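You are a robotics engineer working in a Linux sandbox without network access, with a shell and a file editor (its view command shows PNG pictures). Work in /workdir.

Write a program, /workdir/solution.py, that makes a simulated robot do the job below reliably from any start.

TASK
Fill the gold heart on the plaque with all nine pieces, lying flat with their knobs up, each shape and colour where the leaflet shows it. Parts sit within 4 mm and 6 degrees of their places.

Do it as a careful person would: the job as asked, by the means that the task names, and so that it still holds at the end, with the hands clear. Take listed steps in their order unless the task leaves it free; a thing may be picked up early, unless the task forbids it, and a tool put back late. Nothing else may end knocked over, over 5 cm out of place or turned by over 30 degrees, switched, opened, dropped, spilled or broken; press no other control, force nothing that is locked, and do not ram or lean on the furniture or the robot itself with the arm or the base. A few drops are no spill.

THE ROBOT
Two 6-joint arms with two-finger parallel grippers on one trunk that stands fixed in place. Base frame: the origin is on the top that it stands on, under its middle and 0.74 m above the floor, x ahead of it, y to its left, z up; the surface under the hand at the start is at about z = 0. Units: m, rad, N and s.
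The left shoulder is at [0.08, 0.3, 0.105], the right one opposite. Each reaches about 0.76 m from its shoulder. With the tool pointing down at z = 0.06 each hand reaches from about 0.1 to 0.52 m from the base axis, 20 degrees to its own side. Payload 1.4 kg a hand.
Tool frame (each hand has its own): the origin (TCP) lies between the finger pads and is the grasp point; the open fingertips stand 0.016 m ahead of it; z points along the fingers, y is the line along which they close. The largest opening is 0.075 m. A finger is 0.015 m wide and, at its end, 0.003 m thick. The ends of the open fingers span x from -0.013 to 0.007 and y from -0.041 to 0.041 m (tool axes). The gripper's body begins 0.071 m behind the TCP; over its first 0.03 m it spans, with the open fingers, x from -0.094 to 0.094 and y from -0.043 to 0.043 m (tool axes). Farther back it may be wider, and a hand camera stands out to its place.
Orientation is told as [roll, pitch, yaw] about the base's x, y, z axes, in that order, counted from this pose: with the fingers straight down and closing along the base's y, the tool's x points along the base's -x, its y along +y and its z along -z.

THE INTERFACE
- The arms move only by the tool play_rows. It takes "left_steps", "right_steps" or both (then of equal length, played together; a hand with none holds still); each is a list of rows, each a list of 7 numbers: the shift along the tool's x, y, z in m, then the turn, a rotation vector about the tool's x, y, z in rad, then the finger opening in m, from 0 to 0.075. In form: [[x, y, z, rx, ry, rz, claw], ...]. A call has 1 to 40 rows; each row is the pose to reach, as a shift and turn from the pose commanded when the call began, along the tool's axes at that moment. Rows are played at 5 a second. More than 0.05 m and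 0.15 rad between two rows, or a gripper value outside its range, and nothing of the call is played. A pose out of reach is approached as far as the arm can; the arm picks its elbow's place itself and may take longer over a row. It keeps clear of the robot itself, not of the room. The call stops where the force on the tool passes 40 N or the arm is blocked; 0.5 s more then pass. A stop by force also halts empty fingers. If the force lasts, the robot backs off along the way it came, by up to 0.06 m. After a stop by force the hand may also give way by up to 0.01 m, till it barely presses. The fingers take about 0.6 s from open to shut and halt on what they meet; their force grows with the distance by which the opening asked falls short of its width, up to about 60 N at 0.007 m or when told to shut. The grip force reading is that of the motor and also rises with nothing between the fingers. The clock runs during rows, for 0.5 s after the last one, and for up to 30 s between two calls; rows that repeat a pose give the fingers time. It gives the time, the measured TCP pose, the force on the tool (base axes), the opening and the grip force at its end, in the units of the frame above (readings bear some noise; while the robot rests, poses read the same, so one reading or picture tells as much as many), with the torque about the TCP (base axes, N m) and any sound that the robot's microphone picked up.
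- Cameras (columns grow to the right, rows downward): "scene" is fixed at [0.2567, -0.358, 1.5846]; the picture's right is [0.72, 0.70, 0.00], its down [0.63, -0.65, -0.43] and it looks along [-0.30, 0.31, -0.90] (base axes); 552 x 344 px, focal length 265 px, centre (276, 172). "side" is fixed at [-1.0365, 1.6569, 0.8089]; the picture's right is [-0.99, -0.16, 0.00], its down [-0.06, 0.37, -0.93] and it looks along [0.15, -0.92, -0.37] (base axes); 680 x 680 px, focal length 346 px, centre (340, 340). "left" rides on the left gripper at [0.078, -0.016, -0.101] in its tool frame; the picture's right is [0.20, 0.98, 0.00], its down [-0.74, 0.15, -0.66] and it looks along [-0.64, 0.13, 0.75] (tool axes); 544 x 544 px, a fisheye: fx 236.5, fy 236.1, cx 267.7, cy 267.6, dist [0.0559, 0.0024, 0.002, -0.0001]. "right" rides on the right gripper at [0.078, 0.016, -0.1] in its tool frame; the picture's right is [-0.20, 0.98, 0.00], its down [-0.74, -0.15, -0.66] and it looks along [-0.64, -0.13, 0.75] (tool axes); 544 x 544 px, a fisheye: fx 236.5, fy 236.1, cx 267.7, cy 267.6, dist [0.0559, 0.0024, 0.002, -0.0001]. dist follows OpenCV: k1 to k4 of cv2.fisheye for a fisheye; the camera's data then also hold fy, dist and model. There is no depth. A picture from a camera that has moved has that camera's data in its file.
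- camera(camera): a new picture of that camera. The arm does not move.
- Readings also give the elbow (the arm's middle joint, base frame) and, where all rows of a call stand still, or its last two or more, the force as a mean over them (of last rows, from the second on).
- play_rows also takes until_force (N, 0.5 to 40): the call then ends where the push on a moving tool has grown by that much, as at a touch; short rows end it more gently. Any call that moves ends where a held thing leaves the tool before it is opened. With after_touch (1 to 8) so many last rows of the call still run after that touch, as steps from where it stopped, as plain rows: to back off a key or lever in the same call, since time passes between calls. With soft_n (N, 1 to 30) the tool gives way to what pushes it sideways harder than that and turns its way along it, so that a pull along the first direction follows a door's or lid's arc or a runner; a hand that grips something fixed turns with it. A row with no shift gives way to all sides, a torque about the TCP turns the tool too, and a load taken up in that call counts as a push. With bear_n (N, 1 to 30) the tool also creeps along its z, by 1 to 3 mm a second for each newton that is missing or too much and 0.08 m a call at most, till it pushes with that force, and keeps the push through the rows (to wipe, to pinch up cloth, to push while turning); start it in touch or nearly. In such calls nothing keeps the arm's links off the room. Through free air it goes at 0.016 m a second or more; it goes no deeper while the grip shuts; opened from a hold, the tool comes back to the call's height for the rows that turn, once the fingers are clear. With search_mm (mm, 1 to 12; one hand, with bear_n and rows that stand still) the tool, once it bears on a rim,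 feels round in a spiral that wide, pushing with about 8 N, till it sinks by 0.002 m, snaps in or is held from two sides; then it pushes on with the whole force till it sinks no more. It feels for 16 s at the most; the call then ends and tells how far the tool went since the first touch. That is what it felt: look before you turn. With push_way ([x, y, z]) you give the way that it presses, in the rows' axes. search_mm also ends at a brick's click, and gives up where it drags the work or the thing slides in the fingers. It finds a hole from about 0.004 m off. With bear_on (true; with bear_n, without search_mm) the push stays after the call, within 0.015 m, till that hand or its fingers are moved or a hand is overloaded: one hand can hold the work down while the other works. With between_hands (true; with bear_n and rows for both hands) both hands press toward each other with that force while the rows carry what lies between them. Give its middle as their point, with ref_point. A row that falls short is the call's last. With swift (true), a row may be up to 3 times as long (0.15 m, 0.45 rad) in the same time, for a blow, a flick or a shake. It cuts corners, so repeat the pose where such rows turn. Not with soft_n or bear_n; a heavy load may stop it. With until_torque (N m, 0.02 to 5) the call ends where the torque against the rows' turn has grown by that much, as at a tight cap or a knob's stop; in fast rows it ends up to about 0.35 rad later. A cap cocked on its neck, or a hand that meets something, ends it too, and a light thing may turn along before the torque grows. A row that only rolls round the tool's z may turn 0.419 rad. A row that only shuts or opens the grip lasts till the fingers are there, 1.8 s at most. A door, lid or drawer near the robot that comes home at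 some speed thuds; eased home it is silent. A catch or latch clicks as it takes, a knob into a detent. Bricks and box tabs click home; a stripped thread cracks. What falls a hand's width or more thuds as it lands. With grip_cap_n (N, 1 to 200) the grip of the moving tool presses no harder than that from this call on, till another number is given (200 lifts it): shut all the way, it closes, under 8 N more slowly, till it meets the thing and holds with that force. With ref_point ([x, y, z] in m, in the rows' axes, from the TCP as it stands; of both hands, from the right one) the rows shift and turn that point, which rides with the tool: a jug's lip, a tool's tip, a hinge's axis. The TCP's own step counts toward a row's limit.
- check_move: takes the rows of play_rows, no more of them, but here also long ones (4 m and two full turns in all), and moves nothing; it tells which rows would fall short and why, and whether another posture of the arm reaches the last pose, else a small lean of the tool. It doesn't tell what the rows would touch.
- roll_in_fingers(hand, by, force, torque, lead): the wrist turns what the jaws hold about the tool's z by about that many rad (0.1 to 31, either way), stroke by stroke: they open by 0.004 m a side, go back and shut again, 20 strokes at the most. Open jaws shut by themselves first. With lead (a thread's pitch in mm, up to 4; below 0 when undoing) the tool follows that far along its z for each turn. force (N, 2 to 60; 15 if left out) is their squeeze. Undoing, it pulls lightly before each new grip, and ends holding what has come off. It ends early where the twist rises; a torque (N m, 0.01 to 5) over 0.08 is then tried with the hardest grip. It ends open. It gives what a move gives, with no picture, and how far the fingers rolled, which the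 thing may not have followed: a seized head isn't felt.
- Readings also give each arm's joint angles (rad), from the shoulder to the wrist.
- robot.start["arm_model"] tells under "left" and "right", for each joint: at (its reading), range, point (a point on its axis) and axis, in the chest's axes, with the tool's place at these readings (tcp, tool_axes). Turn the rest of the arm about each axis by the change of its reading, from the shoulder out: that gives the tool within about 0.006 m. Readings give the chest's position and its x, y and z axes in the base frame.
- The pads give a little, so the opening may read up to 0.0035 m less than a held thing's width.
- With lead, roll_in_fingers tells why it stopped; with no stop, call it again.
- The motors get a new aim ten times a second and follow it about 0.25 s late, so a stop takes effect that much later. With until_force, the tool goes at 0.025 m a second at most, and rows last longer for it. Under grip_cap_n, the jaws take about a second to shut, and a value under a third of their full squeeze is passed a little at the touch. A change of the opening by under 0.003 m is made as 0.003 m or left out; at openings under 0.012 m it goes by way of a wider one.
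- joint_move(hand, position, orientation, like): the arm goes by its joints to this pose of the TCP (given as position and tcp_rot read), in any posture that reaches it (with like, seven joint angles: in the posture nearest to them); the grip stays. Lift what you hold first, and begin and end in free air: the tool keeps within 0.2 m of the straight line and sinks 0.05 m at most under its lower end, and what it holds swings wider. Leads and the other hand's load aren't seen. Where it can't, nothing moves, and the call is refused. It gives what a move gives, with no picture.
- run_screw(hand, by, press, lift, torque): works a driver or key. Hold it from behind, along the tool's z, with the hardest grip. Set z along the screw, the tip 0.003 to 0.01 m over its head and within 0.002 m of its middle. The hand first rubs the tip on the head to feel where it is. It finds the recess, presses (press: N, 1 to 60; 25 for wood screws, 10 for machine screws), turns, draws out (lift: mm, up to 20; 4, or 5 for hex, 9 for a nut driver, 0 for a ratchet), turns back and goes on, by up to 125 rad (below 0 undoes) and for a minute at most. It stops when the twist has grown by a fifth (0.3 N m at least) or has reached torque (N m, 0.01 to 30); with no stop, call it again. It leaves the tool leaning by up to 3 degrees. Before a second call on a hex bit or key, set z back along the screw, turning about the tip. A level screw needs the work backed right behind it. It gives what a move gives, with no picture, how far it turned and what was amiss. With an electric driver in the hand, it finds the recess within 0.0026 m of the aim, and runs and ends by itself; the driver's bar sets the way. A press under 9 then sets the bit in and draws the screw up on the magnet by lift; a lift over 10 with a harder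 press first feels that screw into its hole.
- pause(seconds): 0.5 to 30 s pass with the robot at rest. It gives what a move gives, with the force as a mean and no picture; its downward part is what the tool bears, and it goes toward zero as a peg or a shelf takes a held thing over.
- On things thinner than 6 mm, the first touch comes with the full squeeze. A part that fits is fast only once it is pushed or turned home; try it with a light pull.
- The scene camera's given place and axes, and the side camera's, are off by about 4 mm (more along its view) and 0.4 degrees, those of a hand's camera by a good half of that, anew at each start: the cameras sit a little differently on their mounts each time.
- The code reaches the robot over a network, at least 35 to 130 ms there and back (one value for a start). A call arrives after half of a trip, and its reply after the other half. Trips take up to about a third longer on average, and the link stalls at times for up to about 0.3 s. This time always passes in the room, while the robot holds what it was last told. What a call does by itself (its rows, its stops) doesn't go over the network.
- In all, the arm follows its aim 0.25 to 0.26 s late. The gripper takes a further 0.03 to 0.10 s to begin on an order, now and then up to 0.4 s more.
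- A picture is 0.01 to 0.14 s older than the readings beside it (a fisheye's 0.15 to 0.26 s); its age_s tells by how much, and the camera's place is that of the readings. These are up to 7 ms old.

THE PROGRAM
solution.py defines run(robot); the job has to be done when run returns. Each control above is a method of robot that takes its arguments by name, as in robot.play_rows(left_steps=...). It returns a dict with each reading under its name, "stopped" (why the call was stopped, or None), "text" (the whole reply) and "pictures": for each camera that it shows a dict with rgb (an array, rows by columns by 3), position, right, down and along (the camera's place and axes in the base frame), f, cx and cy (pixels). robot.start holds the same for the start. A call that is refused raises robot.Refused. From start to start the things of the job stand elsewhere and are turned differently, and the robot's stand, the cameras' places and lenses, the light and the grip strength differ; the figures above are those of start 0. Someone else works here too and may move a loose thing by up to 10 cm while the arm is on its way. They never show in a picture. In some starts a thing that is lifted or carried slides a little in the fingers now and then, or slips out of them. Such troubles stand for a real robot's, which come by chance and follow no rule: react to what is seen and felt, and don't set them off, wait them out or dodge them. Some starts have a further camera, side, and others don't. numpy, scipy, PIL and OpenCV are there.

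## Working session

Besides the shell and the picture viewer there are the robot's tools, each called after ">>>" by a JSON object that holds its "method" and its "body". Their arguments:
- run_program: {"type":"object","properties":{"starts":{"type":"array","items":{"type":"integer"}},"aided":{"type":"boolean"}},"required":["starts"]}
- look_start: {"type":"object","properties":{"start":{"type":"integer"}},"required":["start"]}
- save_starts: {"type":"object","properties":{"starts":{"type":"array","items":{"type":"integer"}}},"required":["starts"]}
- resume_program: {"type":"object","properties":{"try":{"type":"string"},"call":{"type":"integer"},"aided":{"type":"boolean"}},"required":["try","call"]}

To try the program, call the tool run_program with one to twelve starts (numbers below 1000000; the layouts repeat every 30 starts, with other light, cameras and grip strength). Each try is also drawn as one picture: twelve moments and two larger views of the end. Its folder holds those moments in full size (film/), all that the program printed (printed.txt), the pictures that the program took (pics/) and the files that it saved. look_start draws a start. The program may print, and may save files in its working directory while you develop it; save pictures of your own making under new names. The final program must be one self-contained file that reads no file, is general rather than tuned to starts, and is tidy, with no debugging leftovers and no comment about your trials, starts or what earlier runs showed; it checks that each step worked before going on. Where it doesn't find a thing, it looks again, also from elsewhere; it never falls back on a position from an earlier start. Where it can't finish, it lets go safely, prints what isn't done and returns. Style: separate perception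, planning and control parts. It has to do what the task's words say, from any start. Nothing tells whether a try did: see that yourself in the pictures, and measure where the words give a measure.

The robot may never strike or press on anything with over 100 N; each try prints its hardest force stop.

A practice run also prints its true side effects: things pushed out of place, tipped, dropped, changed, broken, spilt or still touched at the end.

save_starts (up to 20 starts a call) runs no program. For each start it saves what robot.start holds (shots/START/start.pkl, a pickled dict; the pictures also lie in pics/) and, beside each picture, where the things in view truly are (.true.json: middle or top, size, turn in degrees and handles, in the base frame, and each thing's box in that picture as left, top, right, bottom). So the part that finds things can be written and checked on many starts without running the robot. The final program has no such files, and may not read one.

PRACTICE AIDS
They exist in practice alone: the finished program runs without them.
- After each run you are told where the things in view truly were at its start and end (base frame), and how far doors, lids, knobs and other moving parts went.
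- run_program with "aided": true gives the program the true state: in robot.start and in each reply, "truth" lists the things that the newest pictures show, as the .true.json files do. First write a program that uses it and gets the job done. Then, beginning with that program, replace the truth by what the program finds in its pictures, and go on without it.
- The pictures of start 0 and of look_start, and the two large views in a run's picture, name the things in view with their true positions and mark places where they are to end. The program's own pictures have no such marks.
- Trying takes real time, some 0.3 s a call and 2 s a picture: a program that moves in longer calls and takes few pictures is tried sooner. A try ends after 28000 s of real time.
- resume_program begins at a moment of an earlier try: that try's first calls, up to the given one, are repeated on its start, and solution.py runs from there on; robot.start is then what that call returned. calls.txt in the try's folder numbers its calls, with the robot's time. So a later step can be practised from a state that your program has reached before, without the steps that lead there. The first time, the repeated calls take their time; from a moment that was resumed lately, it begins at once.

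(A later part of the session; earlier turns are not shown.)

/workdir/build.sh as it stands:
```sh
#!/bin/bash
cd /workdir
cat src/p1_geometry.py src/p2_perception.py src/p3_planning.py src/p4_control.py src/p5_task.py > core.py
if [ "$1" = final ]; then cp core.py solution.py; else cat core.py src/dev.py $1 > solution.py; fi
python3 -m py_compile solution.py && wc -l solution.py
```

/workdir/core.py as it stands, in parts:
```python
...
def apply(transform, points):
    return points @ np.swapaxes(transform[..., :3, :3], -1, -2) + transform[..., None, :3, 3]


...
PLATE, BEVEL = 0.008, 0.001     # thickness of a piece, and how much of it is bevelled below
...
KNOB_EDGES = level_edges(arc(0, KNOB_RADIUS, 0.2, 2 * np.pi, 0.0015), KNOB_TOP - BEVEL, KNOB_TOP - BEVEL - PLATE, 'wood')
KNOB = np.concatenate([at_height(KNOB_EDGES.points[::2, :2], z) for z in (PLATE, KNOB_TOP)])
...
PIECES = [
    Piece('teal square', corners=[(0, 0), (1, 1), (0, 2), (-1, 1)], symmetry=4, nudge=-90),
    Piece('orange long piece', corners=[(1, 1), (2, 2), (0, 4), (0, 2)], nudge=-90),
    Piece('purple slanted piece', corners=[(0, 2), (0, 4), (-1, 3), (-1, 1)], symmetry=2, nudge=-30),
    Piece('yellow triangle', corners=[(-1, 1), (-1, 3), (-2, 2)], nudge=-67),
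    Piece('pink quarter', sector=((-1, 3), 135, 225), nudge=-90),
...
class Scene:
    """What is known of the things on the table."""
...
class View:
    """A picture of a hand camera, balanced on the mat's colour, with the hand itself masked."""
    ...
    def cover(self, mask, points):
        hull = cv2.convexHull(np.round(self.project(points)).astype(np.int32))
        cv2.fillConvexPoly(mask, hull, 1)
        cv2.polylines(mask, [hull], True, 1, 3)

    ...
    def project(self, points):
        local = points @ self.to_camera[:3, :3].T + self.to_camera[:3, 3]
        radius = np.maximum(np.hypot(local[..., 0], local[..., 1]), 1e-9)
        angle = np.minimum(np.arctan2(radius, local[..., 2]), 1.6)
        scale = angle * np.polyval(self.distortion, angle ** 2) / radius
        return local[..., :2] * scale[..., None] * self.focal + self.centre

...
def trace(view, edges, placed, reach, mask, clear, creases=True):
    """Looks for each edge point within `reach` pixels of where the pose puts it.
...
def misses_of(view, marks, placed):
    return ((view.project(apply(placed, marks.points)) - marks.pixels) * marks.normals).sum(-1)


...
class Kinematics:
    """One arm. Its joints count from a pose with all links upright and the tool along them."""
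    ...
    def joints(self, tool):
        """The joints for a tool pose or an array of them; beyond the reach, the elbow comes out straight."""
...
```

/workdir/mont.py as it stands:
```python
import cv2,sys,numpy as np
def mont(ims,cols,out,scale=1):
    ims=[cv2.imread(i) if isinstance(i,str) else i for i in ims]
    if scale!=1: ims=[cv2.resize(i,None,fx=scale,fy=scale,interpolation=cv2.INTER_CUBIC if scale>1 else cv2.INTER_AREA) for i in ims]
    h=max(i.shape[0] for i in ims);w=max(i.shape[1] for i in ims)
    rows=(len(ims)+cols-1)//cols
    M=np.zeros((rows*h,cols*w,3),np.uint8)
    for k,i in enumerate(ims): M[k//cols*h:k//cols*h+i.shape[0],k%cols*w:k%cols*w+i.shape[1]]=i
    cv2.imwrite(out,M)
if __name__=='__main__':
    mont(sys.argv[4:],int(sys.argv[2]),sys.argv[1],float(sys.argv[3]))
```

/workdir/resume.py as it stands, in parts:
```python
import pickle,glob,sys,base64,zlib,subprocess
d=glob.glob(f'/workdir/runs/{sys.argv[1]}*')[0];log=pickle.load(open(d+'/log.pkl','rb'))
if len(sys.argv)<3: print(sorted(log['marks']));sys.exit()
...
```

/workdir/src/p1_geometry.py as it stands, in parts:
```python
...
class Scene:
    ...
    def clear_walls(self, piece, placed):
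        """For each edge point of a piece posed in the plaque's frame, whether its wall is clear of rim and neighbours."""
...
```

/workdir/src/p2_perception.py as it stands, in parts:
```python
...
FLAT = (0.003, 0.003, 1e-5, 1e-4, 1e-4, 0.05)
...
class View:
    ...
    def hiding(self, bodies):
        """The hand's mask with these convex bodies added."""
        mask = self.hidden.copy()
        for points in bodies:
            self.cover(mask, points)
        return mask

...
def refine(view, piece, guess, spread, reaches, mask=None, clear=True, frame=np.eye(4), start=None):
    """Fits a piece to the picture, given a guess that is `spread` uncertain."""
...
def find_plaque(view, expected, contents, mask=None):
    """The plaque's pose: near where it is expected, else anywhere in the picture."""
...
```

```bash
cd /workdir && cat > rv.py <<'E'
import pickle,glob,sys,importlib
from core import *
import core
from mont import mont
np.set_printoptions(precision=1,suppress=True,linewidth=220)
BY={p.name:p for p in PIECES}
for p in PIECES: BY[''.join(w[0] for w in p.name.split()[:2])]=p
class A:
    def joints_for(s,T): return s.kinematics.joints(T)-s.zeros
    def tool(s,q): return s.kinematics.tool(q+s.zeros)
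class Run:
    def __init__(s,name):
        s.dir=glob.glob(f'/workdir/runs/{name}')[0];s.log=pickle.load(open(s.dir+'/log.pkl','rb'));s.shots=s.log['shots']
        fs=sorted(glob.glob(s.dir+'/pics/*.png'),key=lambda f:int(f.split('/')[-1].split('_')[0]));s.files=[f for f in fs if not f.split('/')[-1].startswith('000')][-len(s.shots):]
        s.kin={};s.arms={}
        for d in('left','right'):
            s.kin[d]=Kinematics.__new__(Kinematics);vars(s.kin[d]).update(s.log['kin'][d])
            a=s.arms[d]=A();a.kinematics=s.kin[d];a.side=d;c=[x for x in s.shots if x['side']==d]
            if c: a.zeros,a.mount,a.grey=c[-1]['zeros'],c[-1]['mount'],c[-1]['grey']
    def rgb(s,i): return cv2.imread(s.files[i])[...,::-1]
    def view(s,i):
        h=s.shots[i];a=s.arms[h['side']]
        v=View({**h['picture'],'rgb':s.rgb(i)},a.grey,a.tool(h['joints']),a.mount,h['opening']);v.raw=s.rgb(i);return v
    def scene(s,i):
        h=s.shots[i];c=Scene();c.plaque,c.mat=h['plaque'],h['mat'];c.loose={BY[n]:t for n,t in h['loose'].items()};c.seated={BY[n]:t for n,t in h['seated'].items()};return c
def canvas(v,sc): return cv2.resize(np.ascontiguousarray(v.raw[...,::-1]),None,fx=sc,fy=sc,interpolation=cv2.INTER_CUBIC)
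def dots(im,px,sc,col,r=14):
    for p in px: cv2.circle(im,tuple(np.round(((p+0.5)*sc-0.5)*16).astype(int).tolist()),r,col,-1,cv2.LINE_AA,4)
def crop(im,c,sc,h):
    c=np.clip((np.array(c)*sc).astype(int),h,544*sc-h);return im[c[1]-h:c[1]+h,c[0]-h:c[0]+h].copy()
def label(im,t): cv2.putText(im,str(t),(4,18),0,0.6,(0,0,0),4);cv2.putText(im,str(t),(4,18),0,0.6,(255,255,255),1);return im
def drawfit(im,v,p,T,clear,sc,mask=None):
    mask=v.hidden if mask is None else mask;m2=mask.copy();v.cover(m2,apply(T,KNOB))
    for m in (trace(v,p.edges,T,2,m2,clear),trace(v,KNOB_EDGES,T,2,mask,True,False)):
        ms=misses_of(v,m,T);w=m.weights>0
        dots(im,v.project(apply(T,m.points))[m.counted|w],sc,(255,255,255),14)
        dots(im,m.pixels[w&(np.abs(ms)<0.8)],sc,(0,255,0),20);dots(im,m.pixels[w&(np.abs(ms)>=0.8)],sc,(0,0,255),28)
def showfit(v,p,T,clear=True,sc=6,h=330,mask=None,tag=''):
    im=canvas(v,sc);drawfit(im,v,p,T,clear,sc,mask)
    return label(crop(im,v.project(apply(T,np.array([[0,0,PLATE]])))[0],sc,h),tag)
def heart(r,i,sc=3,h=330,tag=''):
    v=r.view(i);return label(crop(canvas(v,sc),v.project(r.shots[i]['plaque'][None,:3,3])[0],sc,h),f'{i} {tag}')
def grid(ims,n,out='v/a.png'): mont(ims,n,out)
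E
./build.sh >/dev/null; sed -n '/^\[63 /,/^\[66 /p' runs/012_start2/printed.txt; grep -n '' runs/012_start28/printed.txt | sed -n '/p46 /,/p56 /p' | cut -c1-150;  cat > q.py <<'E'
from rv import *
r=Run('012_start28')
for i,h in enumerate(r.shots):
    t=[x for x in (h['truth'] or []) if x['name']=='heart plaque']
    if t and 40<i<60: print(i,t[0]['centre'],t[0]['yaw'])
r=Run('012_start2')
sc=r.scene(26);p=BY['ol'];a=r.arms['left'];print(sc.loose[p][:3,3]*1e3, r.scene(25).loose[p][:3,3]*1e3)
print(r.shots[25]['joints'],a.kinematics.low,a.kinematics.high)
np.set_printoptions(precision=3);print(r.shots[25]['joints'],a.kinematics.low,a.kinematics.high,a.kinematics.base)
E
python3 q.py
```

```text
[63 p25 145s] ===== orange long piece left spot None cost 1.82
[66 p26 155s] pick change [-2.5 -7.9  7.3  0.   0.   4.9] 0.98 0.94
68:[115 p46 229s]       flat teal square 0.45 0.42 1.0 [-1.2  1.   3.8]
69:[115 p46 229s]       flat orange long piece 0.96 0.74 0.92 [ 0.9 -0.2 -2. ]
70:[115 p46 229s]       flat purple slanted piece 0.73 0.62 0.96 [-1.3  1.1  6.8]
71:[115 p46 229s]       flat yellow triangle 0.94 0.82 0.77 [-2.   2.3  1.6]
72:[115 p46 229s] ===== pink quarter left spot None cost 0.22
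73:[117 p47 233s] pick change [-0.1  3.3 -2.4  0.   0.  -3.2] 1.0 1.0
74:[119 p48 238s] grasp miss [2.3 2.6 0.8] 1.0 0.68
75:[122 p49 242s]       held 0.23 0.16 1.0 [-1.3  3.  -0.1 19.3  6.6 -9.4]
76:[124 p50 248s]       held 0.92 0.66 None None
77:[124 p50 248s]       flat teal square 0.22 0.21 0.88 [ -0.7   0.6 -52.1]
78:[124 p50 248s]       flat orange long piece 0.93 0.51 0.62 [ 0.9 -0.5 -0.6]
79:[124 p50 248s]       flat purple slanted piece 0.65 0.32 1.0 [-1.4  0.5  9.8]
80:[124 p50 248s]       flat yellow triangle 0.98 0.53 0.9 [-1.9  2.   4.8]
81:[124 p50 248s] entry [-1.   1.2  0.   0.   0.   0. ] play -0.76
82:[126 p51 251s]       held 0.92 0.66 None None
83:[126 p51 251s]    crossing [ -2.   -1.4   8.  -16.6  14.3  -0.1] above 5.88 gap -2.17
84:[127 p51 253s]    crossing [ -1.3  -1.8   8.1 -19.3  10.1   2. ] above 5.76 gap -1.6
85:[128 p51 255s]    crossing [  0.1   0.1   8.2 -12.6   2.1   4. ] above 5.63 gap -0.87
86:[129 p52 255s]       held 0.8 0.58 0.87 [-0.5 -0.3  0.7  8.2  6.8 10.7]
87:[129 p52 255s]    crossing [  0.6  -0.2   8.1 -12.7   2.    0.1] above 5.21 gap -1.35
88:[130 p52 258s]    crossing [  0.1  -0.1   8.1 -13.6   4.2   0.1] above 5.35 gap -0.91
89:[131 p53 258s]       held 0.79 0.56 0.86 [-0.5 -0.3  0.8 -2.1 -2.9  2.7]
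90:[131 p53 258s]    crossing [  0.7  -0.1   8.1 -12.3   1.8   0.2] above 5.24 gap -1.33
91:[132 p53 260s]    crossing [  0.3   0.2   8.1 -10.    4.6   0.2] above 5.26 gap -0.82
92:[133 p54 260s]       held 0.84 0.6 0.92 [-0.5 -0.2  0.7 21.5  5.6 16.7]
93:[133 p54 260s]    crossing [  0.3   0.2   8.1 -10.8   3.6   0.5] above 5.36 gap -0.82
94:[135 p55 263s] down [ -0.9   1.8   7.7 -11.3  20.   -0.4] by readings [ -0.3   1.2   6.4 -16.8  17.5  -1.5]
95:[137 p56 265s]       held 0.97 0.69 None None
41 [0.289, 0.044, 0.019] -90.0
42 [0.289, 0.044, 0.019] -90.0
43 [0.289, 0.044, 0.019] -90.0
44 [0.289, 0.044, 0.019] -90.0
45 [0.289, 0.044, 0.019] -90.0
46 [0.289, 0.044, 0.019] -90.0
47 [0.289, 0.044, 0.019] -90.0
48 [0.289, 0.044, 0.019] -90.0
49 [0.289, 0.044, 0.019] -90.0
50 [0.289, 0.044, 0.019] -90.0
51 [0.289, 0.044, 0.019] -90.0
52 [0.289, 0.044, 0.019] -90.0
53 [0.289, 0.044, 0.019] -90.0
54 [0.289, 0.044, 0.019] -90.0
55 [0.289, 0.044, 0.019] -90.0
56 [0.289, 0.044, 0.019] -90.0
57 [0.289, 0.044, 0.019] -90.0
58 [0.289, 0.044, 0.019] -90.0
59 [0.289, 0.044, 0.019] -90.0
[ 244.9 -171.8   16.3] [ 241.  -164.5    9. ]
[-1.1  0.9  0.6  1.6  0.1 -1.8] [-3.  -1.5 -0.2 -1.3 -1.5 -2.1] [2.6 2.1 2.8 1.8 1.5 2.1]
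[-1.067  0.859  0.582  1.617  0.146 -1.824] [-3.02  -1.536 -0.205 -1.296 -1.536 -2.059] [2.583 2.059 2.814 1.776 1.536 2.06 ] [0.06 0.3 ]
```

```bash
cd /workdir && cat > q.py <<'E'
from rv import *
r=Run('012_start28')
last=None
for i,h in enumerate(r.shots):
    t=[x for x in (h['truth'] or []) if x['name']=='heart plaque']
    if t and t[0]['centre']!=last: last=t[0]['centre'];print(i,h['call'],t[0]['centre'],t[0]['yaw'])
ims=[]
for i in (102,104,106,108):
    v=r.view(i);sc=r.scene(i);P=find_plaque(v,sc.plaque,sc.seated);im=canvas(v,5)
    for p,T in sc.seated.items():
        m=v.hiding([apply(P@t,KNOB) for o,t in sc.seated.items() if o is not p]);cl=sc.clear_walls(p,T)
        f=refine(v,p,P@T,FLAT,(4,3,2),m,cl);drawfit(im,v,p,f.pose,cl,5,m)
    ims.append(label(crop(im,v.project(P[None,:3,3])[0],5,480),i))
grid(ims[1:3],2)
E
python3 q.py; sed -n '/p96 438/,/p111 /p' runs/012_start28/printed.txt | grep 'orange\|purple\|blue' | cut -c1-120
```

```text
0 2 [0.289, 0.044, 0.019] -90.0
126 323 [0.314, 0.021, 0.019] -90.0
127 328 [0.313, 0.021, 0.019] -90.0
[245 p96 438s]       flat orange long piece 0.81 0.79 0.65 [-0.  -1.5 13.2]
[245 p96 438s]       flat purple slanted piece 0.69 0.62 0.42 [0.2 0.2 6.8]
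[245 p96 438s]       flat blue quarter 0.59 0.46 0.69 [ 0.3 -1.2 -1.1]
[254 p100 454s]       flat orange long piece 0.97 0.97 0.58 [-0.6 -1.6  6.6]
[254 p100 454s]       flat purple slanted piece 0.68 0.68 0.62 [-0.1  0.3  7.6]
[254 p100 454s]       flat blue quarter 0.55 0.36 1.0 [ -0.1  -1.5 -25.1]
[262 p103 466s]       flat orange long piece 0.93 0.93 0.65 [-0.6 -1.6  5.4]
[262 p103 466s]       flat purple slanted piece 0.7 0.7 0.54 [-0.1  0.3  5.4]
[262 p103 466s]       flat blue quarter 0.62 0.46 0.77 [ 0.2 -0.9 -1.5]
[264 p104 469s]       flat orange long piece 0.76 0.76 0.77 [-0.3 -1.3  4.7]
[264 p104 469s]       flat purple slanted piece 0.74 0.63 0.46 [0.2 0.6 6.7]
[264 p104 469s]       flat blue quarter 0.64 0.64 1.0 [  0.3  -0.9 -33.8]
[266 p105 473s]       flat orange long piece 0.63 0.63 0.23 [-0.6 -1.6  3.3]
[266 p105 473s]       flat purple slanted piece 0.64 0.61 0.65 [-1.2 -0.3 -0.5]
[266 p105 473s]       flat blue quarter 0.67 0.67 0.92 [-0.5 -1.4  4.6]
[268 p106 477s]       flat orange long piece 0.59 0.59 0.46 [ 0.1 -0.8 -4.8]
[268 p106 477s]       flat purple slanted piece 0.69 0.69 0.54 [-0.   0.6  3.7]
[268 p106 477s]       flat blue quarter 0.64 0.55 0.92 [  0.2  -0.8 -20.7]
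[270 p107 480s]       flat orange long piece 0.63 0.63 0.54 [-0.6 -1.5  3.7]
[270 p107 480s]       flat purple slanted piece 0.62 0.62 0.85 [-1.  -0.1 -3.1]
[270 p107 480s]       flat blue quarter 0.72 0.72 0.38 [ 0.5 -0.1 -0.6]
[272 p108 486s]       flat orange long piece 0.81 0.81 0.88 [-0.5 -1.8  1.8]
[272 p108 486s]       flat purple slanted piece 0.68 0.68 0.65 [0.  0.1 2.9]
[272 p108 486s]       flat blue quarter 0.65 0.56 1.0 [  0.2  -1.3 -22.6]
[275 p109 498s]       flat orange long piece 0.88 0.88 0.5 [-0.3 -1.6  7.7]
[275 p109 498s]       flat purple slanted piece 0.55 0.52 0.65 [-1.1 -0.3 -4. ]
[275 p109 498s]       flat blue quarter 0.74 0.74 0.85 [-0.3 -1.1 -1. ]
[277 p110 502s]       flat orange long piece 0.98 0.98 0.5 [-0.7 -1.7  7.1]
[277 p110 502s]       flat purple slanted piece 0.66 0.62 0.42 [-1.5 -0.6  4.4]
[277 p110 502s]       flat blue quarter 0.69 0.69 0.62 [-1.  -1.5  7.4]
```

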